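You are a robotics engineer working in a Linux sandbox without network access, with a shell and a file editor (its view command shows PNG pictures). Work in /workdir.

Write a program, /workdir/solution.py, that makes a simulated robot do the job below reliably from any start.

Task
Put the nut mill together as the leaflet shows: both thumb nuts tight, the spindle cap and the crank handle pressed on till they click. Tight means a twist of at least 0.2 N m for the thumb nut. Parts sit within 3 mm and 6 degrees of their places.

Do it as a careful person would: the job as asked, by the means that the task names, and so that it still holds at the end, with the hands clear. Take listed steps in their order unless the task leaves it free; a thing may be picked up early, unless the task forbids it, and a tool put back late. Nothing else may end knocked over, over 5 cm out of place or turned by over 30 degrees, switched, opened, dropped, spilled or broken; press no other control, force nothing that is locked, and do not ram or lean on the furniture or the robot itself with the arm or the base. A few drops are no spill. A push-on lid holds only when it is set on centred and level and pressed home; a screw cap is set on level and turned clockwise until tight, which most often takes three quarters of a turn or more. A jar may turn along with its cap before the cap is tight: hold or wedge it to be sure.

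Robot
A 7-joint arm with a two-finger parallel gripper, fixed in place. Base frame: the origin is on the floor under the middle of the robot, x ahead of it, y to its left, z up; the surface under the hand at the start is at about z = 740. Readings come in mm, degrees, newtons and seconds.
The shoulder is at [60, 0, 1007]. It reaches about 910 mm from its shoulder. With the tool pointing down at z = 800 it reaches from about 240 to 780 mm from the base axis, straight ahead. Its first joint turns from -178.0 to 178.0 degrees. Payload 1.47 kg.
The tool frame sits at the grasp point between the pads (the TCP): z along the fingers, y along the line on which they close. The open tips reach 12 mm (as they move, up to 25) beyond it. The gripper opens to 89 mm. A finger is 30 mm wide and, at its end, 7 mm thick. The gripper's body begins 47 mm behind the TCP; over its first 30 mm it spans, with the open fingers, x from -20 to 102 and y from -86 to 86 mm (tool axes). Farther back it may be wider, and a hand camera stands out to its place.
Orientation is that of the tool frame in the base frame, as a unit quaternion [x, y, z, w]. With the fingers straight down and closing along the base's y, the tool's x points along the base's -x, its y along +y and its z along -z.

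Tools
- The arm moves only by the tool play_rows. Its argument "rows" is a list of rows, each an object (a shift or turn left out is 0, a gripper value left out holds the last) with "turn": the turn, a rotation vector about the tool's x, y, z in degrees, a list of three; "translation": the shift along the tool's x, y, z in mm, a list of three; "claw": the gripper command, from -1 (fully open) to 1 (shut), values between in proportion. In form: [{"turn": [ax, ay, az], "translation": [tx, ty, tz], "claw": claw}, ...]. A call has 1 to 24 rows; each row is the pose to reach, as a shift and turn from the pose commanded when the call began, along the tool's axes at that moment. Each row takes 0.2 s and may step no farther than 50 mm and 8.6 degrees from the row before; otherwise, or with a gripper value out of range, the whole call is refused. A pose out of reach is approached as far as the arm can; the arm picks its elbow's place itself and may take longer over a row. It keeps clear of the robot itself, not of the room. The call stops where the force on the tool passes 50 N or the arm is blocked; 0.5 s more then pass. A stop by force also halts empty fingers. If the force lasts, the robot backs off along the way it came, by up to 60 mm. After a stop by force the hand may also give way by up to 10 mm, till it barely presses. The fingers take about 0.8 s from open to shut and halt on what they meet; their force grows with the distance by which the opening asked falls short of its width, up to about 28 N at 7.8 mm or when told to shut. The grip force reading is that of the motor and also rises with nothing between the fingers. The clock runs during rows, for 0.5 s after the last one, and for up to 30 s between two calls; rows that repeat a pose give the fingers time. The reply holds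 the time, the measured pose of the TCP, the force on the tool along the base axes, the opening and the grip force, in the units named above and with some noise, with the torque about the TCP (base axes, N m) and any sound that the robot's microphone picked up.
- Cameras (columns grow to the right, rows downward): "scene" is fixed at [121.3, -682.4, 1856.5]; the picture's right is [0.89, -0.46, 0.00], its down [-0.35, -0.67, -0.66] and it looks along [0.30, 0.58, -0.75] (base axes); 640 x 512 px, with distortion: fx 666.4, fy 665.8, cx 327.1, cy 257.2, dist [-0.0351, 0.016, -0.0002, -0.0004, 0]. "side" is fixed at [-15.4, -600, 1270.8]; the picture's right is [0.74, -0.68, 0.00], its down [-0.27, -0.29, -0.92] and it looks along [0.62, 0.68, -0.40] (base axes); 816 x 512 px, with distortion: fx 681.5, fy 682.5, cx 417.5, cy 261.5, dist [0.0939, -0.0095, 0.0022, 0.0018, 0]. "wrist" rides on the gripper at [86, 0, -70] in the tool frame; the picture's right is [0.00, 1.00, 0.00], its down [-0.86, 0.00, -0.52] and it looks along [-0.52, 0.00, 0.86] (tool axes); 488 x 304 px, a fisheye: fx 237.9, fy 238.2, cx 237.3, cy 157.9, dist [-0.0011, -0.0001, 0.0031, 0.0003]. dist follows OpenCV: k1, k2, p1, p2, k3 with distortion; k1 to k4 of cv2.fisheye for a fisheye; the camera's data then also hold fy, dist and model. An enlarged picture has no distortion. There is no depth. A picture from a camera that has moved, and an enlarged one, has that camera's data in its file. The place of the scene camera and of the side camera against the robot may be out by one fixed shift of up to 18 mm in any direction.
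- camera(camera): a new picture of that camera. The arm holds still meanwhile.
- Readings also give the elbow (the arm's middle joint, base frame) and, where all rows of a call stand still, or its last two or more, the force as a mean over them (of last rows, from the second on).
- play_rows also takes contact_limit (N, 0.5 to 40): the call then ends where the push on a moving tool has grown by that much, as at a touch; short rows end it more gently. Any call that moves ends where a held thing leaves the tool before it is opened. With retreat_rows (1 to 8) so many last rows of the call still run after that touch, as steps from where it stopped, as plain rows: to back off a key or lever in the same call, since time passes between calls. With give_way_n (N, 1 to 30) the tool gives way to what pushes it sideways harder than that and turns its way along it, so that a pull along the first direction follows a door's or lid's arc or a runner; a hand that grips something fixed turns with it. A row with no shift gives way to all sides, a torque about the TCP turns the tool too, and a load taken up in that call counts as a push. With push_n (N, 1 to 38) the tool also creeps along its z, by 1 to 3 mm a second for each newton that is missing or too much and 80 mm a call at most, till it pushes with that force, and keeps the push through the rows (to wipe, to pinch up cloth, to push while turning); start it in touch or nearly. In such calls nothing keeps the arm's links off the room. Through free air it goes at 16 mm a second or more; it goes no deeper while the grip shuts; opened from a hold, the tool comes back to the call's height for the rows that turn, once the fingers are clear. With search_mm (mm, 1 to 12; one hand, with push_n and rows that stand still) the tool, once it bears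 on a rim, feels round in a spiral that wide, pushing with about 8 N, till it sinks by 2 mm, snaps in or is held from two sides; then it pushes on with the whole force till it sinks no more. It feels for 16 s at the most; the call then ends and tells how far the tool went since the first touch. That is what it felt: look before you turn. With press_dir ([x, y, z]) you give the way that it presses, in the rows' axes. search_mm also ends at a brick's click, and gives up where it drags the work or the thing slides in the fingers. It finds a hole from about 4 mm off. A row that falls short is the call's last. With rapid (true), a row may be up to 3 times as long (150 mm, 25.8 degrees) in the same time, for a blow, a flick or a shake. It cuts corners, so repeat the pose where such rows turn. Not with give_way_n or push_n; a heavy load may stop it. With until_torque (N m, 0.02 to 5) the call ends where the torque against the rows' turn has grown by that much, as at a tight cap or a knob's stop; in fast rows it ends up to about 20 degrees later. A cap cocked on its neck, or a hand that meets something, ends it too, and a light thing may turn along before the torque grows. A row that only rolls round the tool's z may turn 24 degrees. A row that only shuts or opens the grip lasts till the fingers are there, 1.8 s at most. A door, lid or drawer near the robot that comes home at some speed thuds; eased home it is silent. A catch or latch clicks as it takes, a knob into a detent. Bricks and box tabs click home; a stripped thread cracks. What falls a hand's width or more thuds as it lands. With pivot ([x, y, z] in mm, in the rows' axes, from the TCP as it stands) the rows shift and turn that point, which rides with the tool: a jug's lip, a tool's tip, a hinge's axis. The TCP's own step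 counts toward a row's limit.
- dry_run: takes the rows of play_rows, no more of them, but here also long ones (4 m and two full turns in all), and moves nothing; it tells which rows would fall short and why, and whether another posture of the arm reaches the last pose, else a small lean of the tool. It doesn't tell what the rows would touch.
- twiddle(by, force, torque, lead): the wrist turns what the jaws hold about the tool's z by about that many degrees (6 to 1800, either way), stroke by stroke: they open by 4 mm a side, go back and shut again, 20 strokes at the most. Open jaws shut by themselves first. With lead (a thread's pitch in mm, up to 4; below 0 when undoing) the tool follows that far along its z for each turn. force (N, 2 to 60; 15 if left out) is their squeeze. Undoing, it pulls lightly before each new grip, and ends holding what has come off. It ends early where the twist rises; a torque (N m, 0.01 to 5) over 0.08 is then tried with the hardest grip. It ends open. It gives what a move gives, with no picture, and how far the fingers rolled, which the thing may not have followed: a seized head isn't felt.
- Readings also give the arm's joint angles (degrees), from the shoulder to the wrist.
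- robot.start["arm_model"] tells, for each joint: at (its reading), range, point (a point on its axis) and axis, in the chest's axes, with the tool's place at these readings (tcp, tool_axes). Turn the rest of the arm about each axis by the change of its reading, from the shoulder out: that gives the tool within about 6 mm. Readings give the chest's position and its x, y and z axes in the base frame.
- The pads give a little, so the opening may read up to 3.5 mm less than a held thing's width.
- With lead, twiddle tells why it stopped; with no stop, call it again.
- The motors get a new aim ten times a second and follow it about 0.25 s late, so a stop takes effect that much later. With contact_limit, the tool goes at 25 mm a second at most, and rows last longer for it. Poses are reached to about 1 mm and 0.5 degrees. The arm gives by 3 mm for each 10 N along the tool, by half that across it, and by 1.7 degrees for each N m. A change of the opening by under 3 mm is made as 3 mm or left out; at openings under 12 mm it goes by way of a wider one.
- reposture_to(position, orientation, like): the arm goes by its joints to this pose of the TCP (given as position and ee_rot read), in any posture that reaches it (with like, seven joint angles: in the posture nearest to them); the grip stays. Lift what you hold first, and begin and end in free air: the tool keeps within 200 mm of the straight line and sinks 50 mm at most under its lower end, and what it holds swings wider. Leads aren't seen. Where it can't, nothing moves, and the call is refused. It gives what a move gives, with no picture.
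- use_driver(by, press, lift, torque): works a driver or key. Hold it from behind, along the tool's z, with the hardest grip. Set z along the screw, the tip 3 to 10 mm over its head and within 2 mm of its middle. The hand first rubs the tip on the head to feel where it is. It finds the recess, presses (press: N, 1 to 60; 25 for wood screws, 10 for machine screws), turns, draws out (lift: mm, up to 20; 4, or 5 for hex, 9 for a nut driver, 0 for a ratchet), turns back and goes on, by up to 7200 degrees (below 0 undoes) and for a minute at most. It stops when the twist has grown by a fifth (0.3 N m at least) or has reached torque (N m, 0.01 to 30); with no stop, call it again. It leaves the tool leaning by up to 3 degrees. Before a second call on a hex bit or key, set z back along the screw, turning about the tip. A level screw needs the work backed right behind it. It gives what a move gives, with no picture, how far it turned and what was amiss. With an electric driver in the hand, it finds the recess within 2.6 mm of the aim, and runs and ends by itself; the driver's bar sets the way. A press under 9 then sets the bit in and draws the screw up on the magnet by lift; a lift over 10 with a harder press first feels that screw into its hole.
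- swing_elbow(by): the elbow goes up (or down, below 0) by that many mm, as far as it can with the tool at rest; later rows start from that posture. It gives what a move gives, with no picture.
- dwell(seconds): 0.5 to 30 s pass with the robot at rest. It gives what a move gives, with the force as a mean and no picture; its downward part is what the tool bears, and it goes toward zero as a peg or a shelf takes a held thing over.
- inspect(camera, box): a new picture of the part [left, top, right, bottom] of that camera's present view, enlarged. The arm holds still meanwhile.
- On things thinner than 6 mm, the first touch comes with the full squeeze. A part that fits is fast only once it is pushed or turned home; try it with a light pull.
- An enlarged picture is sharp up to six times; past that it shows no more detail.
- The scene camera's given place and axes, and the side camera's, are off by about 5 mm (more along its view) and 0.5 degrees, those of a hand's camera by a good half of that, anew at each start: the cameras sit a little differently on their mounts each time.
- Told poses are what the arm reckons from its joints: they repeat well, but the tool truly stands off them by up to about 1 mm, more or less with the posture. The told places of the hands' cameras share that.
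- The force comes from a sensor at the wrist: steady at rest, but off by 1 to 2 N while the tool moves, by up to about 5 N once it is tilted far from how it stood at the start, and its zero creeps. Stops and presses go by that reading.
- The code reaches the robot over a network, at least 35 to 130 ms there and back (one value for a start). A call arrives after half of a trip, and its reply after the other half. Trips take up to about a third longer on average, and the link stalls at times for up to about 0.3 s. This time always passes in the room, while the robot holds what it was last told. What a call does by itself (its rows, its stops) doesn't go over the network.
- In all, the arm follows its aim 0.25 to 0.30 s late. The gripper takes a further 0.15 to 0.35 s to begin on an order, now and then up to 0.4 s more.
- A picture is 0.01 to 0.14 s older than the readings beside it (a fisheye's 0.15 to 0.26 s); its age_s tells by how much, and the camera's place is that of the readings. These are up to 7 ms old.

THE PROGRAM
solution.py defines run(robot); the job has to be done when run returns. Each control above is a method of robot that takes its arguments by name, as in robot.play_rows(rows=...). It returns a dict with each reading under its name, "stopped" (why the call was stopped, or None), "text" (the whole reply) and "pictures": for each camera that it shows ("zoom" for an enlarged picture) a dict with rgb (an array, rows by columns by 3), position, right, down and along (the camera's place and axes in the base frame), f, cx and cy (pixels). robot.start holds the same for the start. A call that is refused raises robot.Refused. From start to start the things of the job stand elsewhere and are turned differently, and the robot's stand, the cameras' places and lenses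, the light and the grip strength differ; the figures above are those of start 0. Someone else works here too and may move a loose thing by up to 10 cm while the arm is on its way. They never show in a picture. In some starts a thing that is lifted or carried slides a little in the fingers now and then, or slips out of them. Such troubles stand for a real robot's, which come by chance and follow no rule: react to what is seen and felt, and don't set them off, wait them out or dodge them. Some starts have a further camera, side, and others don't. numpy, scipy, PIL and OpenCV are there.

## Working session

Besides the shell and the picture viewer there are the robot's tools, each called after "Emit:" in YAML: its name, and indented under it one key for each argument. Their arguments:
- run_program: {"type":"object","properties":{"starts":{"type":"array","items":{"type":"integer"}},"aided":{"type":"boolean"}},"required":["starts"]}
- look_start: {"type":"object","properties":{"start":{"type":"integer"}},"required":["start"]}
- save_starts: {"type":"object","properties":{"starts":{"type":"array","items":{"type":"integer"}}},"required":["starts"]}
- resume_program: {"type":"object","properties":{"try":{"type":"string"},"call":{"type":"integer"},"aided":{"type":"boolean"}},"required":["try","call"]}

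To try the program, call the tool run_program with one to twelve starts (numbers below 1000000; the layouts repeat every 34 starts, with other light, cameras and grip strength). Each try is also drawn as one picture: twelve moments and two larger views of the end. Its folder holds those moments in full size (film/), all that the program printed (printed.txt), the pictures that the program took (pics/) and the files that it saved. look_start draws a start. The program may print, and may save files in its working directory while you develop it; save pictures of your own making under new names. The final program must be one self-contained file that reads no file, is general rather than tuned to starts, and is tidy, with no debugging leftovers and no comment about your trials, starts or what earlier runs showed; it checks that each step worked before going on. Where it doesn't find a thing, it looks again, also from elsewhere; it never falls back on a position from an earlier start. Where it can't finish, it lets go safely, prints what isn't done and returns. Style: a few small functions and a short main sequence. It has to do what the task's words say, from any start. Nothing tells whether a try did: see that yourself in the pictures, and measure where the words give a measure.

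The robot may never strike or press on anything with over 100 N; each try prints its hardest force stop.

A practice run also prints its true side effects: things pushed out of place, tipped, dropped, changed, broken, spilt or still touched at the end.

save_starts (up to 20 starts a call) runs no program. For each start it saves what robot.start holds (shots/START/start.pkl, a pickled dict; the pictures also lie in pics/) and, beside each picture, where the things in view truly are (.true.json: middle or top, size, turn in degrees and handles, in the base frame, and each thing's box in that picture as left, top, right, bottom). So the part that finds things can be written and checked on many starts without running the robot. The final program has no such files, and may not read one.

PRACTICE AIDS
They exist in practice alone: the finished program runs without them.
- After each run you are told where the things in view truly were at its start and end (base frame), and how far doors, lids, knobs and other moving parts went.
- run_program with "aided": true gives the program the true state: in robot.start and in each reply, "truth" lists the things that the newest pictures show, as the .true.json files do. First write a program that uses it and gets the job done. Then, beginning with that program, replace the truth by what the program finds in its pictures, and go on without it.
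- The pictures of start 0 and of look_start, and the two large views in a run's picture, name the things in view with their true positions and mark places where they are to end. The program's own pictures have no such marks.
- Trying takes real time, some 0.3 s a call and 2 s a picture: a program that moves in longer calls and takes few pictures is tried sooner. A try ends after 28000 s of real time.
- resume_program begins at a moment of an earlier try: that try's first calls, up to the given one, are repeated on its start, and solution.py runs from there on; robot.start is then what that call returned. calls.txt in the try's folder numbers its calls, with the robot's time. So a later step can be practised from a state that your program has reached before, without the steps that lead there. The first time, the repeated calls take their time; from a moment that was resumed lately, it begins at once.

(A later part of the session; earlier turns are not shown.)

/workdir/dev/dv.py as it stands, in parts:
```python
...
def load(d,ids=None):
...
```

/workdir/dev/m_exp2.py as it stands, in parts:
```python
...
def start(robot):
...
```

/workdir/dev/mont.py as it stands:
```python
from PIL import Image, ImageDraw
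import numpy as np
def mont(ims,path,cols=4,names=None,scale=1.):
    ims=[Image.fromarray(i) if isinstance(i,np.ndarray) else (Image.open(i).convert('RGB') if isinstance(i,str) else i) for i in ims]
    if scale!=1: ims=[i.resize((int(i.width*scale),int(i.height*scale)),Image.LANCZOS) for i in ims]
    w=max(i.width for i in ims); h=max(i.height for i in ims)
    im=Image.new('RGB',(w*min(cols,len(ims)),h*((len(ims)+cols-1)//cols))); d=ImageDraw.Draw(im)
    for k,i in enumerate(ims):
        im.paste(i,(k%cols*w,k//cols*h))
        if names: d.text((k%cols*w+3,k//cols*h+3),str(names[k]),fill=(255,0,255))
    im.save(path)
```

View /workdir/start0/pics/000_scene.png

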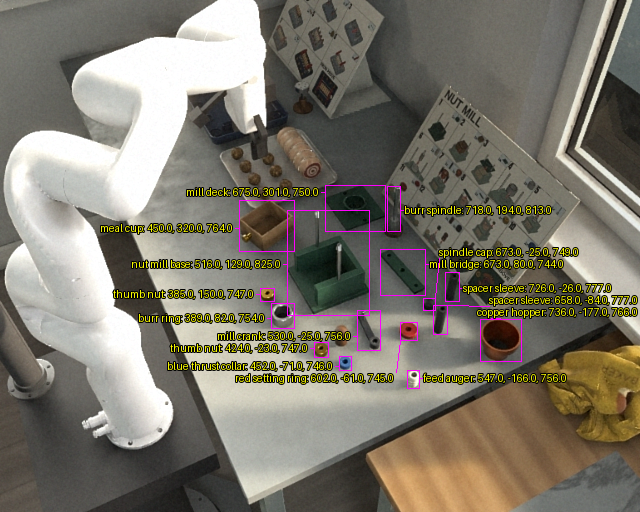

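```bash
cd /workdir; ls runs/008_start0 runs/008_start0/pics | head -60; cat runs/008_start0/printed.txt | head -70; ls shots | head -30; ls pics
```

```text
runs/008_start0:
calls.txt
film
film.png
o004_high_cup.png
o009_at_cup.png
o012_gripped_cup.png
o018_high_base.png
o021_held_cup.png
o022_low_base.png
o034_after_cup.png
o038_high_deck.png
o043_at_deck.png
o046_gripped_deck.png
o052_high_base.png
o055_held_deck.png
o056_low_base.png
o066_after_deck.png
o070_high_burr_ring.png
o075_at_burr_ring.png
o078_gripped_burr_ring.png
o084_high_base.png
o087_held_burr_ring.png
o088_low_base.png
o098_after_burr_ring.png
o102_high_spindle.png
o107_at_spindle.png
o110_gripped_spindle.png
o116_high_base.png
o119_held_spindle.png
o120_low_base.png
o130_after_spindle.png
o134_high_auger.png
o139_at_auger.png
o142_gripped_auger.png
o148_high_base.png
o151_held_auger.png
o152_low_base.png
o153_tip_spindle_tip.png
o165_after_auger.png
o169_high_sleeve.png
o174_at_sleeve.png
o177_gripped_sleeve.png
o183_high_base.png
o186_held_sleeve.png
o187_low_base.png
o188_tip_stud_tip.png
o198_after_sleeve.png
o202_high_sleeve.png
o207_at_sleeve.png
o210_gripped_sleeve.png
o216_high_base.png
o219_held_sleeve.png
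o220_low_base.png
o221_tip_stud_tip.png
o233_after_sleeve.png
o237_high_hopper.png
o242_at_hopper.png
o245_gripped_hopper.png
o251_high_base.png
[1] cup plan 3.95 [ 36.22 521.11 799.99  71.78   0.  ] [ 15.1  490.76 809.99  73.9    0.  ]
[3]    elbow [ 26.3  -1.   14.1 107.7   0.2  73.3 -67.5] [95.0, 32.2, 1301.0] -> [ 26.3  -1.   14.1 107.6   0.2  73.3 -67.5] [95.0, 32.2, 1301.0] ['out of reach, approached as far as the arm can: row 1']
[4]    high cup sc 0.74 q 0.64 d(tool) [ 0.15 -1.32  0.  ] turn [-0.    0.   -0.19]
[9]    at cup sc 0.71 q 0.82 d(tool) [ 0.2  -0.43 -0.  ] turn [0.   0.   0.44]
[11]    grip None 4.90 27.10 [-0.01 -0.22  0.62] in tool [-0.25 43.75 60.35]
[12]    gripped cup sc 0.72 q 0.78 d(tool) [ 0.07  1.08 -0.  ] turn [0.   0.   0.04]
[15]    lifted None 4.90 [ 0.11 -0.1  -0.77] []
[18]    high base sc 0.67 q 0.92 d(tool) [0.42 0.73 0.  ] turn [ 0.   -0.    0.18]
[21]    held cup sc 0.29 q 0.50 d(tool) [ 1.68 -1.74  0.28] turn [-0.29 -0.05 -1.91]
[22]    low base sc 0.65 q 0.86 d(tool) [0.49 0.1  0.  ] turn [-0.    0.   -0.08]
[24]    err [-0.19 -0.28  0.24] [-0.13  0.05 -0.38]
[25]    err2 [0.21 1.02] [-0.05  0.45  0.11]
[27]     to 58 stopped in row 5: the force on the tool changed by as much a z 68.7 xy [0.31 0.62] f [-0.79 -0.12 -0.29] tq [0.03, 0.02, -0.02] 4.90 ["stopped in row 5: the force on the tool changed by as much as was asked; the commanded pose now lies on the row's line, as far along as the tool got"]
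[29]     slide stopped in row 4: the force on the tool changed by as much a z 68.6 xy [0.21 0.42] f [-0.75  0.01 -0.06] tq [-0.01, 0.03, -0.02] 4.90 ["stopped in row 4: the force on the tool changed by as much as was asked; the commanded pose now lies on the row's line, as far along as the tool got"]
[34]    after cup sc 0.55 q 0.59 d(tool) [-3.15 -1.3  -0.01] turn [ 0.   -0.    1.66]
[35]     in base [ 3.18 -1.21 10.  ] [('base', [516.0, 129.0, 825.0], [740.0, 910.0], 0, -91.0), ('cup', [504.0, 129.0, 814.0], [775.0, 852.0], 24, -89.0)]
[35] saved
[35] deck plan 4.76 [ 23.84 739.95 769.64  36.16   0.  ] [ 13.86 534.21 833.64  45.24  -0.  ]
[37]    elbow [ 23.8  43.2   5.4  44.3  -3.9  92.3 -32.9] [277.0, 101.0, 1184.9] -> [ 23.7  43.2   5.4  44.4  -3.9  92.2 -32.9] [276.0, 101.1, 1184.9] ['out of reach, approached as far as the arm can: row 1']
[38]    high deck sc 0.72 q 0.78 d(tool) [0.13 0.15 0.  ] turn [ 0.    0.   -0.41]
[43]    at deck sc 0.65 q 0.77 d(tool) [ 0.52 -0.04  0.  ] turn [ 0.    0.   -0.07]
[45]    grip None 53.50 28.20 [-0.11 -0.48  0.63] in tool [-0.41  0.66 30.3 ]
[46]    gripped deck sc 0.62 q 0.79 d(tool) [-0.59  1.41  0.  ] turn [ 0.   -0.    0.64]
[49]    lifted None 52.80 [ 0.12 -0.25 -4.02] []
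[52]    high base sc 0.62 q 0.82 d(tool) [-0.62 -0.05 -0.01] turn [ 0.   -0.    0.12]
[55]    held deck sc 0.22 q 0.39 d(tool) [ 0.91 -1.44 -0.04] turn [ 0.45 -0.09  2.5 ]
[56]    low base sc 0.76 q 0.95 d(tool) [-0.02 -0.11 -0.  ] turn [ 0.   -0.   -0.02]
[58]    err [-0.57  0.2   0.14] [0.05 0.03 0.28]
[59]    err2 [0.83 0.  ] [ 0.17 -0.43  0.02]
[61]     to 164 stopped in row 5: the force on the tool changed by as much a z 177.2 xy [ 0.63 -0.2 ] f [0.18 0.02 1.46] tq [0.1, 0.05, -0.01] 52.80 ["stopped in row 5: the force on the tool changed by as much as was asked; the commanded pose now lies on the row's line, as far along as the tool got"]
[66]    after deck sc 0.10 q 0.33 d(tool) [0.62 3.79 0.  ] turn [0.   0.   1.17]
[67]     in base [ 1.53  3.53 64.  ] [('base', [516.0, 129.0, 825.0], [740.0, 910.0], 0, -91.0), ('deck', [518.0, 127.0, 921.0], [910.0, 931.0], 0, -90.0)]
[67] saved
[67] burr ring plan 7.13 [ 11.58 398.92 780.06  44.42   0.  ] [ 13.83 533.64 850.06  45.37  -0.  ]
[69]    elbow [ 10.4 -27.3   2.5 132.4   1.3  74.7 -43.7] [-27.0, -13.8, 1291.1] -> [ 10.4 -27.2   2.5 132.3   1.3  74.8 -43.7] [-25.9, -13.0, 1291.9] ['out of reach, approached as far as the arm can: row 1']
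[70]    high burr ring sc 0.64 q 0.79 d(tool) [-0.14 -0.08 -0.  ] turn [ 0. -0.  0.]
[75]    at burr ring sc 0.68 q 0.86 d(tool) [ 0.53 -0.09  0.  ] turn [0. 0. 0.]
[77]    grip None 43.80 27.70 [ 0.   -0.4   0.17] in tool [ 1.11  0.23 39.9 ]
[78]    gripped burr ring sc 0.65 q 0.90 d(tool) [-0.1   1.67  0.  ] turn [ 0. -0. -0.]
[81]    lifted None 43.80 [-0.18 -0.39 -1.47] []
[84]    high base sc 0.32 q 0.51 d(tool) [-0.36 -0.07 -0.  ] turn [-0.   -0.   -0.04]
[87]    held burr ring sc 0.51 q 0.57 d(tool) [-1.39  0.04 -0.05] turn [ 0.34 -0.34 -0.  ]
[88]    low base sc 0.42 q 0.63 d(tool) [-1.16 -1.18 -0.  ] turn [-0.    0.   -0.09]
[90]    err [ 1.91  2.49 21.04] [ 2.23 -0.3  -0.18]
[91]    err2 [1.81 2.29] [ 2.18 -0.2   0.07]
[93]     to 80 stopped in row 5: the force on the tool changed by as much a z 114.6 xy [1.91 2.49] f [ 10.54  -0.01 -32.43] tq [-0.06, 0.03, -0.07] 43.00 ['stops so far: 2, the hardest at 52 N', "stopped in row 5: the force on the tool changed by as much as was asked; the commanded pose now lies on the row's line, as far along as the tool got"]
[98]    after burr ring sc 0.49 q 0.52 d(tool) [2.86 1.5  0.09] turn [-0. -0.  0.]
[99]     in base [-1.72  2.74 70.  ] [('base', [517.0, 129.0, 825.0], [740.0, 910.0], 0, -91.0), ('burr ring', [518.0, 132.0, 867.0], [849.0, 886.0], 8, -133.0)]
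[99] saved
[99] spindle plan 1.70 [ 14.94 744.99 875.32   2.06   0.  ] [ 13.8  531.69 932.32   0.26  -0.  ]
[101]    elbow [15.9 44.5  0.7 42.2 -0.1 93.1 -0.9] [293.0, 67.0, 1179.0] -> [15.9 44.4  0.7 42.3 -0.1 93.1 -1. ] [293.0, 67.0, 1179.0] ['out of reach, approached as far as the arm can: row 1', 'stops so far: 2, the hardest at 52 N']
[102]    high spindle sc 0.43 q 0.70 d(tool) [ 0.27 -0.14  0.  ] turn [-0. -0.  0.]
[107]    at spindle sc 0.52 q 0.71 d(tool) [-0.68 -0.09 -0.  ] turn [-0. -0. -0.]
[109]    grip None 9.40 27.80 [-0.13  0.1   0.13] in tool [ -3.64   1.75 128.28]
[110]    gripped spindle sc 0.45 q 0.61 d(tool) [ 0.    0.85 -0.01] turn [-0.  0.  0.]
[113]    lifted None 9.40 [ 0.05 -0.35 -1.53] ['stops so far: 2, the hardest at 52 N']
[116]    high base sc 0.36 q 0.48 d(tool) [-0.4  -2.61  0.03] turn [-0.   -0.   -0.15]
[119]    held spindle sc 0.41 q 0.59 d(tool) [-1.48  0.02 -0.02] turn [-0.03  0.06 -0.  ]
[120]    low base sc 0.24 q 0.47 d(tool) [ 1.67  1.97 -0.01] turn [-0.    0.   -0.09]
[122]    err [2.79 0.51 1.52] [-0.17 -0.1   0.18]
[123]    err2 [1.79 0.31] [-0.21 -0.68  0.41]
[125]     to 85 stopped in row 7: the force on the tool changed by as much a z 106.8 xy [2.49 0.91] f [ 0.06 -0.07 -3.23] tq [-0.02, 0.07, -0.01] 9.40 ['stops so far: 2, the hardest at 52 N', "stopped in row 7: the force on the tool changed by as much as was asked; the commanded pose now lies on the row's line, as far along as the tool got"]
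[130]    after spindle sc 0.08 q 0.30 d(tool) [-2.63  2.49 -0.07] turn [ 0. -0.  0.]
[131]     in base [ 3.11 -1.87 64.  ] [('base', [517.0, 129.0, 825.0], [740.0, 910.0], 0, -91.0), ('spindle', [512.0, 155.0, 913.0], [845.0, 980.0], 24, -91.0)]
[131] saved
[131] auger plan 4.34 [-17.01 573.91 784.5   -6.99   0.  ] [ 13.88 532.95 894.5   -0.06  -0.  ]
[133]    elbow [ -4.7   7.9 -15.5  97.4   2.3  75.1   3.3] [148.9, -21.1, 1290.1] -> [ -4.7   7.9 -15.5  97.3   2.3  75.1   3.3] [148.9, -21.1, 1290.1] ['out of reach, approached as far as the arm can: row 1', 'stops so far: 2, the hardest at 52 N']
[134]    high auger sc 0.57 q 0.37 d(tool) [ 0.15  0.38 -0.  ] turn [-0. -0.  0.]
[139]    at auger sc 0.53 q 0.67 d(tool) [ 1.35  0.1  -0.  ] turn [ 0.  0. -0.]
[141]    grip None 18.90 28.20 [ 0.   -0.35  0.1 ] in tool [ 0.35  0.67 44.3 ]
0
1
10
11
12
13
14
15
16
2
3
4
5
6
7
8
9
m1.png
m2.png
```

```bash
cd /workdir; cut -c1-260 runs/007_start0/printed.txt | head -60; cat runs/007_start0/calls.txt | head -40; python3 -c "
import pickle
s=pickle.load(open('shots/0/start.pkl','rb'))
print(s.keys()); print(s['text'])
"
```

```text
cup plan 3.95 [ 36.22 521.11 799.99  71.78   0.  ] [ 15.1  490.76 809.99  73.9    0.  ]
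   over cup sc 0.71 q 0.62 d(tool) [ 0.22 -1.78  0.  ] turn [ 0.   -0.   -0.14]
   at cup sc 0.72 q 0.84 d(tool) [-0.05  0.12 -0.  ] turn [ 0.  -0.   0.3]
   grip None 4.9 26.8 [-0.07 -0.37  0.78] in tool [-0.2  43.82 60.33]
   lifted None 4.9 [ 0.03 -0.01 -0.56] []
   high base sc 0.71 q 0.91 d(tool) [0.49 0.54 0.  ] turn [ 0.   -0.    0.17]
   held cup sc 0.62 q 0.67 d(tool) [ 0.81  1.24 -0.02] turn [0.01 0.03 0.3 ]
   low base sc 0.66 q 0.88 d(tool) [0.23 0.13 0.  ] turn [-0.   -0.   -0.04]
   err [-0.24  0.08  0.  ] [-0.24 -0.22]
    to 58 None z 59.9 xy [0.36 0.08] f [-1.58 -0.08  4.46] tq [-0.06, -0.29, -0.01] 5.6 []
    to 14 None z 15.3 xy [-0.34  0.38] f [-2.3   0.11  4.13] tq [0.04, -0.3, 0.03] 10.8 []
    to 7 None z 8.2 xy [-0.14 -0.22] f [-2.18  0.28  3.73] tq [0.05, -0.26, 0.02] 11.2 []
   after cup sc 0.47 q 0.56 d(tool) [ 3.43 -2.08  0.  ] turn [ 0.   -0.   -0.43]
    in base [-3.58 -1.65  8.51] [([517.0, 129.0, 825.0], [740.0, 910.0], 0, -91.0), ([512.0, 130.0, 794.0], [739.0, 849.0], 40, -91.0)]
deck plan 4.76 [ 23.84 739.95 769.64  36.16   0.  ] [ 13.85 534.01 833.64  45.29  -0.  ]
   over deck sc 0.69 q 0.84 d(tool) [ 0.33  0.34 -0.  ] turn [ 0.   -0.   -0.38]
   at deck sc 0.66 q 0.80 d(tool) [-0.04 -0.1  -0.  ] turn [ 0.   -0.   -0.09]
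   grip None 53.2 26.9 [-0.16 -0.64  0.7 ] in tool [-0.16 -0.23 29.7 ]
   lifted None 53.2 [ 0.25 -0.27 -3.89] []
   high base sc 0.69 q 0.94 d(tool) [-0.61 -0.32 -0.  ] turn [ 0.   -0.    0.05]
   held deck sc 0.69 q 0.86 d(tool) [0.07 2.28 0.03] turn [ 0.34 -0.02  0.92]
   low base sc 0.72 q 0.95 d(tool) [ 0.11 -0.01  0.  ] turn [ 0. -0. -0.]
   err [-0.29 -0.03 -0.  ] [-0.19 -0.23]
    to 164 None z 164.0 xy [ 0.11 -0.33] f [-0.23 -0.18  0.27] tq [0.07, -0.01, 0.01] 53.2 []
    to 120 None z 119.7 xy [ 0.81 -0.13] f [-0.11 -0.08  0.08] tq [0.02, 0.04, 0.0] 53.2 []
    to 68 stopped in row 5: the force on the tool changed by as much as was asked; the commanded pose now lies on the row's line, as far along as the tool got z 109.3 xy [ 0.01 -0.53] f [-0.63  0.15  1.85] tq [-0.03, 0.05, -0.01] 53.2 []
   after deck sc 0.49 q 0.54 d(tool) [ 1.34 -1.88 -0.  ] turn [ 0.   -0.   -0.09]
    in base [ -1.72  -0.76 109.27] [([517.0, 129.0, 825.0], [740.0, 910.0], 0, -91.0), ([514.0, 128.0, 853.0], [828.0, 878.0], 16, -91.0)]
burr ring plan 21.65 [ 11.58 398.92 780.06 -45.58   0.  ] [ 13.83 533.41 850.06 -74.65   0.  ]
   over burr ring sc 0.61 q 0.86 d(tool) [0.1  0.02 0.  ] turn [ 0.  0. -0.]
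   at burr ring sc 0.72 q 0.90 d(tool) [ 0.   -0.02 -0.  ] turn [ 0.  0. -0.]
   grip None 43.8 28.0 [-0.02 -0.14  0.27] in tool [-0.15  0.17 40.1 ]
   lifted None 43.8 [ 0.1  -0.38 -1.44] []
   high base sc 0.68 q 0.90 d(tool) [0.09 0.23 0.  ] turn [-0.  0. -0.]
   held burr ring sc 0.19 q 0.39 d(tool) [2.94 0.12 0.13] turn [-0.2  -0.21  0.  ]
   low base sc 0.63 q 0.87 d(tool) [-0.   -0.19  0.  ] turn [ 0.   -0.   -0.13]
   err [6.63 0.95 0.  ] [4.53 1.65]
    to 80 stopped in row 6: the force on the tool changed by as much as was asked; the commanded pose now lies on the row's line, as far along as the tool got z 102.5 xy [3.83 3.25] f [ -1.96   3.03 -17.73] tq [0.07, 0.09, -0.05] 42.7 []
   after burr ring sc 0.45 q 0.00 d(tool) [2.11 3.68 0.02] turn [-0.  0.  0.]
    in base [  0.11   3.05 102.54] [([516.0, 129.0, 825.0], [740.0, 910.0], 0, -91.0), ([508.0, 127.0, 869.0], [843.0, 895.0], 41, -157.0)]
spindle plan 1.7 [ 14.94 744.99 875.32   2.06   0.  ] [ 13.82 533.4  932.32   0.23  -0.  ]
   over spindle sc 0.54 q 0.66 d(tool) [ 0.14 -0.04  0.  ] turn [-0. -0.  0.]
   at spindle sc 0.53 q 0.70 d(tool) [ 0.02 -0.26 -0.  ] turn [-0. -0.  0.]
   grip None 9.4 27.7 [-0.03 -0.41  0.17] in tool [ -1.08  -1.43 128.5 ]
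   lifted None 9.4 [-0.02 -0.16 -1.6 ] []
   high base sc 0.59 q 0.89 d(tool) [0.08 0.36 0.  ] turn [ 0.   -0.    0.05]
   held spindle sc 0.24 q 0.43 d(tool) [-1.51 -2.43 -0.  ] turn [-0.09  0.05 -0.  ]
   low base sc 0.58 q 0.87 d(tool) [ 0.15 -0.3   0.  ] turn [ 0.   -0.    0.04]
   err [4.   0.61 0.  ] [ 1.2  -0.19]
    to 85 stopped in row 16: the force on the tool changed by as much as was asked; the commanded pose now lies on the row's line, as far along as the tool got z 101.8 xy [ 0.9  -0.89] f [ -1.16  -1.27 -13.56] tq [0.07, -0.02, 0.0] 9.4 []
   after spindle sc 0.08 q 0.23 d(tool) [2.31 3.35 0.02] turn [-0.  0.  0.]
    in base [  2.67   7.42 101.94] [([516.0, 129.0, 825.0], [740.0, 910.0], 0, -91.0), ([681.0, 99.0, 753.0], [731.0, 775.0], 91, -101.0)]
1 3.6 s reposture_to
2 7.3 s play_rows
3 9.3 s play_rows
4 10.1 s play_rows
5 10.2 s inspect
6 11.3 s play_rows
7 13.1 s play_rows
8 14.0 s play_rows
9 14.1 s inspect
10 15.8 s play_rows
11 16.9 s dwell
12 18.3 s play_rows
13 20.3 s play_rows
14 21.4 s dwell
15 23.2 s play_rows
16 24.1 s play_rows
17 24.2 s inspect
18 26.5 s play_rows
19 27.4 s play_rows
20 27.5 s inspect
21 27.8 s inspect
22 29.4 s play_rows
23 30.4 s dwell
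24 31.7 s play_rows
25 34.3 s play_rows
26 35.4 s dwell
27 38.2 s play_rows
28 39.3 s dwell
29 42.1 s play_rows
30 43.2 s dwell
31 45.3 s play_rows
32 46.1 s play_rows
33 48.0 s play_rows
34 50.2 s play_rows
35 50.3 s inspect
36 50.6 s camera
37 53.7 s play_rows
38 55.9 s play_rows
39 56.8 s play_rows
40 56.9 s inspect
dict_keys(['stopped', 'text', 't', 'position', 'ee_rot', 'contact_force', 'torque', 'gripper_width', 'gripper_force', 'joint angles', 'elbow', 'chest position', 'chest axes', 'pictures', 'arm_model'])
t: 0.0
position: [437.1, 307.0, 1033.8]
ee_rot: [0.001, 1.0, 0.001, 0.0]
contact_force: [0.0, 0.0, 0.0]
torque: [0.0, 0.0, 0.0]
gripper_width: 88.9
gripper_force: 0.1
joint angles: [36.9, 1.3, 2.2, 104.4, 0.0, 74.2, -140.8]
elbow: [106.0, 37.0, 1299.1]
chest position: [0.0, -0.0, 1006.9]
chest axes: [[1.0, 0.0, 0.0], [0.0, 1.0, 0.0], [0.0, 0.0, 1.0]]
```

```bash
cd /workdir; cat shots/0/pics/000_scene.true.json | head -c 3000; echo; ls runs/00{1,3,4,5}_start0/pics | head -80
```

```text
{"time_s": 0.0, "things": [{"name": "nut mill base", "centre": [516.0, 129.0, 825.0], "size": [132.0, 132.0, 170.0], "yaw": -91.0, "tilt": 0, "foot_top_z": [740.0, 910.0], "box": [287, 210, 369, 315]}, {"name": "meal cup", "centre": [450.0, 320.0, 764.0], "size": [80.0, 114.0, 48.0], "yaw": -72.0, "tilt": 0, "foot_top_z": [740.0, 788.0], "box": [239, 200, 294, 251]}, {"name": "mill deck", "centre": [675.0, 301.0, 750.0], "size": [116.0, 104.0, 21.0], "yaw": -90.0, "tilt": 0, "foot_top_z": [740.0, 761.0], "box": [325, 185, 385, 231]}, {"name": "burr ring", "centre": [389.0, 82.0, 754.0], "size": [44.0, 44.0, 28.0], "yaw": -139.0, "tilt": 0, "foot_top_z": [740.0, 768.0], "box": [271, 303, 294, 328]}, {"name": "burr spindle", "centre": [718.0, 194.0, 813.0], "size": [29.0, 29.0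, 132.0], "yaw": -88.0, "tilt": 0, "foot_top_z": [747.0, 879.0], "box": [387, 186, 400, 231]}, {"name": "feed auger", "centre": [547.0, -166.0, 756.0], "size": [19.0, 19.0, 32.0], "yaw": -84.0, "tilt": 0, "foot_top_z": [740.0, 772.0], "box": [407, 370, 419, 388]}, {"name": "copper hopper", "centre": [736.0, -177.0, 766.0], "size": [76.0, 76.0, 52.0], "yaw": -127.0, "tilt": 0, "foot_top_z": [740.0, 792.0], "box": [480, 319, 521, 361]}, {"name": "spacer sleeve", "centre": [658.0, -84.0, 777.0], "size": [19.0, 18.0, 74.0], "yaw": -66.0, "tilt": 0, "foot_top_z": [740.0, 814.0], "box": [433, 305, 447, 334]}, {"name": "spacer sleeve", "centre": [726.0, -26.0, 777.0], "size": [19.0, 18.0, 74.0], "yaw": -116.0, "tilt": 0, "foot_top_z": [740.0, 814.0], "box": [445, 272, 459, 301]}, {"name": "mill bridge", "centre": [673.0, 80.0, 744.0], "size": [128.0, 28.0, 8.0], "yaw": -85.0, "tilt": 0, "foot_top_z": [740.0, 748.0], "box": [380, 249, 425, 295]}, {"name": "blue thrust collar", "centre": [452.0, -71.0, 746.0], "size": [24.0, 24.0, 12.0], "yaw": 178.0, "tilt": 0, "foot_top_z": [740.0, 752.0], "box": [339, 356, 351, 370]}, {"name": "red setting ring", "centre": [602.0, -61.0, 745.0], "size": [36.0, 36.0, 11.0], "yaw": 143.0, "tilt": 0, "foot_top_z": [740.0, 751.0], "box": [400, 322, 417, 340]}, {"name": "mill crank", "centre": [530.0, -25.0, 756.0], "size": [86.0, 21.0, 33.0], "yaw": 83.0, "tilt": 0, "foot_top_z": [740.0, 773.0], "box": [357, 310, 380, 350]}, {"name": "thumb nut", "centre": [424.0, -23.0, 747.0], "size": [27.0, 26.0, 14.0], "yaw": 171.0, "tilt": 0, "foot_top_z": [740.0, 754.0], "box": [314, 342, 328, 357]}, {"name": "thumb nut", "centre": [385.0, 150.0, 747.0], "size": [27.0, 26.0, 14.0], "yaw": 12.0, "tilt": 0, "foot_top_z": [740.0, 754.0], "box": [260, 288, 274,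 301]}, {"name": "spindle cap", "centre": [673.0, -25.0, 749.0], "size": [22.0, 22.0, 18.0], "yaw": 26.0, "tilt": 0, "foot_top_z": [740.0, 758.0], "box": [423, 298, 435, 310]}]}
runs/001_start0/pics:
000_scene.json
000_scene.png
000_side.json
000_side.png
000_wrist.json
000_wrist.png
001_zoom.json
001_zoom.png

runs/003_start0/pics:
000_scene.json
000_scene.png
000_side.json
000_side.png
000_wrist.json
000_wrist.png
001_zoom.json
001_zoom.png
002_zoom.json
002_zoom.png
003_zoom.json
003_zoom.png
004_zoom.json
004_zoom.png
005_zoom.json
005_zoom.png
006_zoom.json
006_zoom.png
007_zoom.json
007_zoom.png
008_zoom.json
008_zoom.png
009_zoom.json
009_zoom.png
010_zoom.json
010_zoom.png
011_zoom.json
011_zoom.png
012_zoom.json
012_zoom.png
013_zoom.json
013_zoom.png
014_zoom.json
014_zoom.png
015_zoom.json
015_zoom.png

runs/004_start0/pics:
000_scene.json
000_scene.png
000_side.json
000_side.png
000_wrist.json
000_wrist.png
002_wrist.json
002_wrist.png
003_zoom.json
003_zoom.png
004_zoom.json
004_zoom.png
005_zoom.json
005_zoom.png
030_wrist.json
030_wrist.png
032_wrist.json
032_wrist.png
035_wrist.json
035_wrist.png
037_wrist.json
037_wrist.png
039_wrist.json
039_wrist.png

runs/005_start0/pics:
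000_scene.json
000_scene.png
000_side.json
000_side.png
000_wrist.json
```

```bash
cd /workdir; python3 - <<'E'
import sys; sys.path.insert(0,'dev')
from mont import *
import glob
fs=sorted(glob.glob('runs/003_start0/pics/*zoom.png'))
mont(fs[:15],'pics/m1.png',5,scale=.55)
E
sed -n 70,140p runs/008_start0/printed.txt | cut -c1-200
```

```text
[141]    grip None 18.90 28.20 [ 0.   -0.35  0.1 ] in tool [ 0.35  0.67 44.3 ]
[142]    gripped auger sc 0.48 q 0.71 d(tool) [-1.53  0.48  0.  ] turn [ 0. -0.  0.]
[145]    lifted None 18.90 [-0.02 -0.2  -0.08] ['stops so far: 2, the hardest at 52 N']
[148]    high base sc 0.28 q 0.54 d(tool) [ 0.88  0.78 -0.  ] turn [ 0.   -0.    0.19]
[151]    held auger sc 0.49 q 0.73 d(tool) [0.23 0.96 0.12] turn [-0.02  0.07 -0.  ]
[152]    low base sc 0.26 q 0.53 d(tool) [-0.28 -0.38  0.  ] turn [ 0.  -0.   0.1]
[153]    tip spindle tip sc 0.01 q 0.30 d(tool) [-1.32  3.99 -0.01] turn [-0. -0.  0.]
[155]    err [ 0.67 -0.05 -0.02] [-0.08 -0.09  0.27]
[156]    err2 [-0.03  0.45] [-0.08 -0.09 -0.2 ]
[158]     to 188 None z 188.5 xy [-0.23 -0.55] f [-0.02  0.14 -0.07] tq [0.0, 0.02, 0.0] 18.90 ['stops so far: 2, the hardest at 52 N']
[160]     to 115 stopped in row 12: the force on the tool changed by as much  z 151.2 xy [ 0.27 -0.05] f [-0.13 -0.25  0.43] tq [0.08, 0.02, -0.01] 18.90 ['stops so far: 2, the hardest at 52 N', "stop
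[165]    after auger sc 0.06 q 0.48 d(tool) [ 3.52  0.56 -0.01] turn [0. 0. 0.]
[166]     in base [-0.36  3.55 98.  ] [('base', [517.0, 129.0, 825.0], [740.0, 910.0], 0, -91.0), ('auger', [517.0, 130.0, 896.0], [875.0, 917.0], 39, -37.0)]
[166] saved
[166] sleeve plan 3.22 [ -7.42 665.37 816.5    1.42   0.  ] [ 18.89 548.4  886.5   40.21  -0.  ]
[168]    elbow [-3.  27.3 -7.2 70.   3.  82.9 -3.8] [239.9, -15.9, 1244.0] -> [-3.  27.3 -7.2 70.   3.  82.9 -3.8] [239.9, -15.9, 1244.0] ['out of reach, approached as far as the arm can: row 1', 'sto
[169]    high sleeve sc 0.80 q 0.85 d(tool) [0.01 0.67 0.  ] turn [-0. -0. -0.]
[174]    at sleeve sc 0.81 q 0.92 d(tool) [ 0.39 -0.21 -0.  ] turn [-0. -0. -0.]
[176]    grip None 18.90 27.90 [ 0.13 -0.17  0.13] in tool [ 1.14 -1.39 77.49]
[177]    gripped sleeve sc 0.75 q 0.68 d(tool) [-0.15  2.74  0.02] turn [-0. -0. -0.]
[180]    lifted None 18.90 [-0.04 -0.31 -0.26] ['stops so far: 2, the hardest at 52 N']
[183]    high base sc 0.32 q 0.55 d(tool) [0.12 2.08 0.01] turn [-0. -0.  1.]
[186]    held sleeve sc 0.67 q 0.89 d(tool) [-2.35  0.44 -0.37] turn [-0.42 -0.11 -0.  ]
[187]    low base sc 0.34 q 0.57 d(tool) [-0.15 -2.12 -0.01] turn [-0.   -0.   -0.91]
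[188]    tip stud tip sc 0.65 q 0.89 d(tool) [ 0.33  0.04 -0.  ] turn [-0.  0.  0.]
[190]    err [0.49 1.48 3.95] [ 0.29 -0.01  0.26]
[191]    err2 [0.89 4.28] [-0.15 -0.4  -0.15]
[193]     to 162 stopped in row 7: the force on the tool changed by as much a z 180.6 xy [1.69 5.38] f [ 0.01 -1.47 -3.61] tq [0.05, 0.02, 0.0] 17.80 ['stops so far: 2, the hardest at 52 N', "stopped 
[198]    after sleeve sc 0.01 q 0.27 d(tool) [-0.84 -3.18 -0.  ] turn [-0. -0.  0.]
[199]     in base [-50.87  -3.18  70.  ] [('base', [517.0, 129.0, 825.0], [740.0, 910.0], 0, -91.0), ('sleeve', [610.0, 351.0, 749.0], [737.0, 761.0], 90, -30.0), ('sleeve', [726.0, -26.0, 777.0], [74
[199] saved
[199] sleeve plan 3.62 [ -2.2  728.33 816.5  -53.8    0.  ] [  8.52 523.09 886.5   50.67  -0.  ]
[201]    elbow [ 1.6 43.7 -8.8 43.9  5.9 92.7 51.4] [299.9, -2.0, 1183.2] -> [ 1.6 43.6 -8.8 44.   5.9 92.7 51.3] [300.1, -1.0, 1183.0] ['out of reach, approached as far as the arm can: row 1', 'stops
[202]    high sleeve sc 0.74 q 0.77 d(tool) [-0.59  0.15 -0.  ] turn [ 0. -0. -0.]
[207]    at sleeve sc 0.84 q 0.96 d(tool) [ 0.46 -0.22  0.  ] turn [-0.  0.  0.]
[209]    grip None 18.90 27.60 [-0.07 -0.19  0.14] in tool [ 0.16 -0.56 76.3 ]
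[210]    gripped sleeve sc 0.77 q 0.86 d(tool) [-0.24  0.56  0.  ] turn [0. 0. 0.]
[213]    lifted None 18.90 [ 0.13  0.04 -0.11] ['stops so far: 2, the hardest at 52 N']
[216]    high base sc 0.20 q 0.43 d(tool) [ 0.04 -0.05 -0.  ] turn [-0. -0. -0.]
[219]    held sleeve sc 0.38 q 0.66 d(tool) [-0.61  1.64  0.07] turn [-0.28  0.25  0.  ]
[220]    low base sc 0.21 q 0.41 d(tool) [0.12 0.55 0.  ] turn [-0.   -0.    0.02]
[221]    tip stud tip sc 0.51 q 0.84 d(tool) [-0.11  0.12  0.  ] turn [ 0.  0. -0.]
[223]    err [-0.13 -0.34 -0.97] [ 0.03  0.28 -0.02]
[224]    err2 [0.37 0.26] [-0.04 -0.29 -0.08]
[226]     to 162 None z 161.2 xy [-0.23  0.36] f [-0.03  0.34  0.11] tq [0.01, 0.06, -0.01] 18.90 ['stops so far: 2, the hardest at 52 N']
[228]     to 75 stopped in row 12: the force on the tool changed by as much  z 122.1 xy [0.37 1.66] f [1.33 2.31 1.29] tq [0.1, 0.03, 0.0] 18.90 ['stops so far: 2, the hardest at 52 N', "stopped in ro
[233]    after sleeve sc 0.23 q 0.44 d(tool) [-3.32  0.32 -0.05] turn [0. 0. 0.]
[234]     in base [53.04 -1.37 70.  ] [('base', [517.0, 129.0, 825.0], [740.0, 910.0], 0, -91.0), ('sleeve', [610.0, 351.0, 749.0], [737.0, 761.0], 90, -30.0), ('sleeve', [516.0, 80.0, 899.0], [862.0,
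[234] saved
[234] hopper plan 4.13 [-13.63 759.18 798.54  21.63   0.  ] [ 13.8  533.95 895.54  30.4   -0.  ]
[236]    elbow [-11.7  44.2  -7.6  42.9   5.1  93.2 -24.9] [294.9, -56.0, 1181.2] -> [-11.7  44.1  -7.6  43.    5.1  93.2 -24.9] [294.9, -56.0, 1181.2] ['out of reach, approached as far as the arm can
[237]    high hopper sc 0.94 q 0.99 d(tool) [-0.71  0.3   0.  ] turn [ 0.  0. -0.]
[242]    at hopper sc 0.68 q 0.78 d(tool) [-0.04 -0.25 -0.  ] turn [-0. -0.  0.]
[244]    grip None 75.90 27.90 [-0.13 -0.35  2.7 ] in tool [ 0.74 -1.89 59.4 ]
[245]    gripped hopper sc 0.62 q 0.79 d(tool) [ 0.58  4.38 -0.  ] turn [ 0. -0. -0.]
[248]    lifted None 75.90 [ 0.3  -0.14 -1.04] ['stops so far: 2, the hardest at 52 N']
[251]    high base sc 0.41 q 0.60 d(tool) [-0.53 -0.62  0.  ] turn [0.   0.   0.13]
[254]    held hopper sc 0.67 q 0.78 d(tool) [-0.67  0.27 -0.14] turn [0.15 0.01 0.  ]
[255]    low base sc 0.41 q 0.64 d(tool) [ 0.12  0.1  -0.  ] turn [-0.   -0.    0.02]
[257]    err [-0.31 -1.03  0.04] [ 0.06 -0.   -0.09]
[258]    err2 [ 0.39 -0.73] [ 0.06 -0.   -0.09]
[260]     to 150 stopped in row 12: the force on the tool changed by as much  z 163.7 xy [ 1.39 -1.93] f [ 1.59 -2.94  0.96] tq [-0.08, 0.02, -0.02] 75.90 ['stops so far: 2, the hardest at 52 N', "sto
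[265]    after hopper sc 0.10 q 0.31 d(tool) [-4.41 -0.11  0.01] turn [ 0. -0.  0.]
[266]     in base [ 3.05 -3.19 85.  ] [('base', [517.0, 129.0, 825.0], [740.0, 910.0], 0, -91.0), ('hopper', [518.0, 122.0, 925.0], [889.0, 961.0], 11, -87.0)]
[266] saved
[266] bridge plan 4.52 [  6.6  679.3  765.82  88.4    0.  ] [ 13.83 533.34 909.82  75.53  -0.  ]
[268]    elbow [  2.1  32.    8.2  63.1  -3.7  85.9 -86.2] [259.1, 14.9, 1228.0] -> [  2.1  31.9   8.2  63.2  -3.7  85.8 -86.1] [259.1, 14.9, 1228.0] ['out of reach, approached as far as the arm can: 
[269]    high bridge sc 0.80 q 0.92 d(tool) [-0.04 -0.25  0.  ] turn [-0.    0.   -0.49]
[274]    at bridge sc 0.76 q 0.94 d(tool) [ 0.46 -0.15  0.01] turn [-0.   -0.   -0.01]
[276]    grip None 28.00 28.70 [-0.38  0.63  4.  ] in tool [-4.78  2.11 24.14]
[277]    gripped bridge sc 0.75 q 0.93 d(tool) [ 0.19 -0.55  0.  ] turn [-0.    0.    0.38]
```

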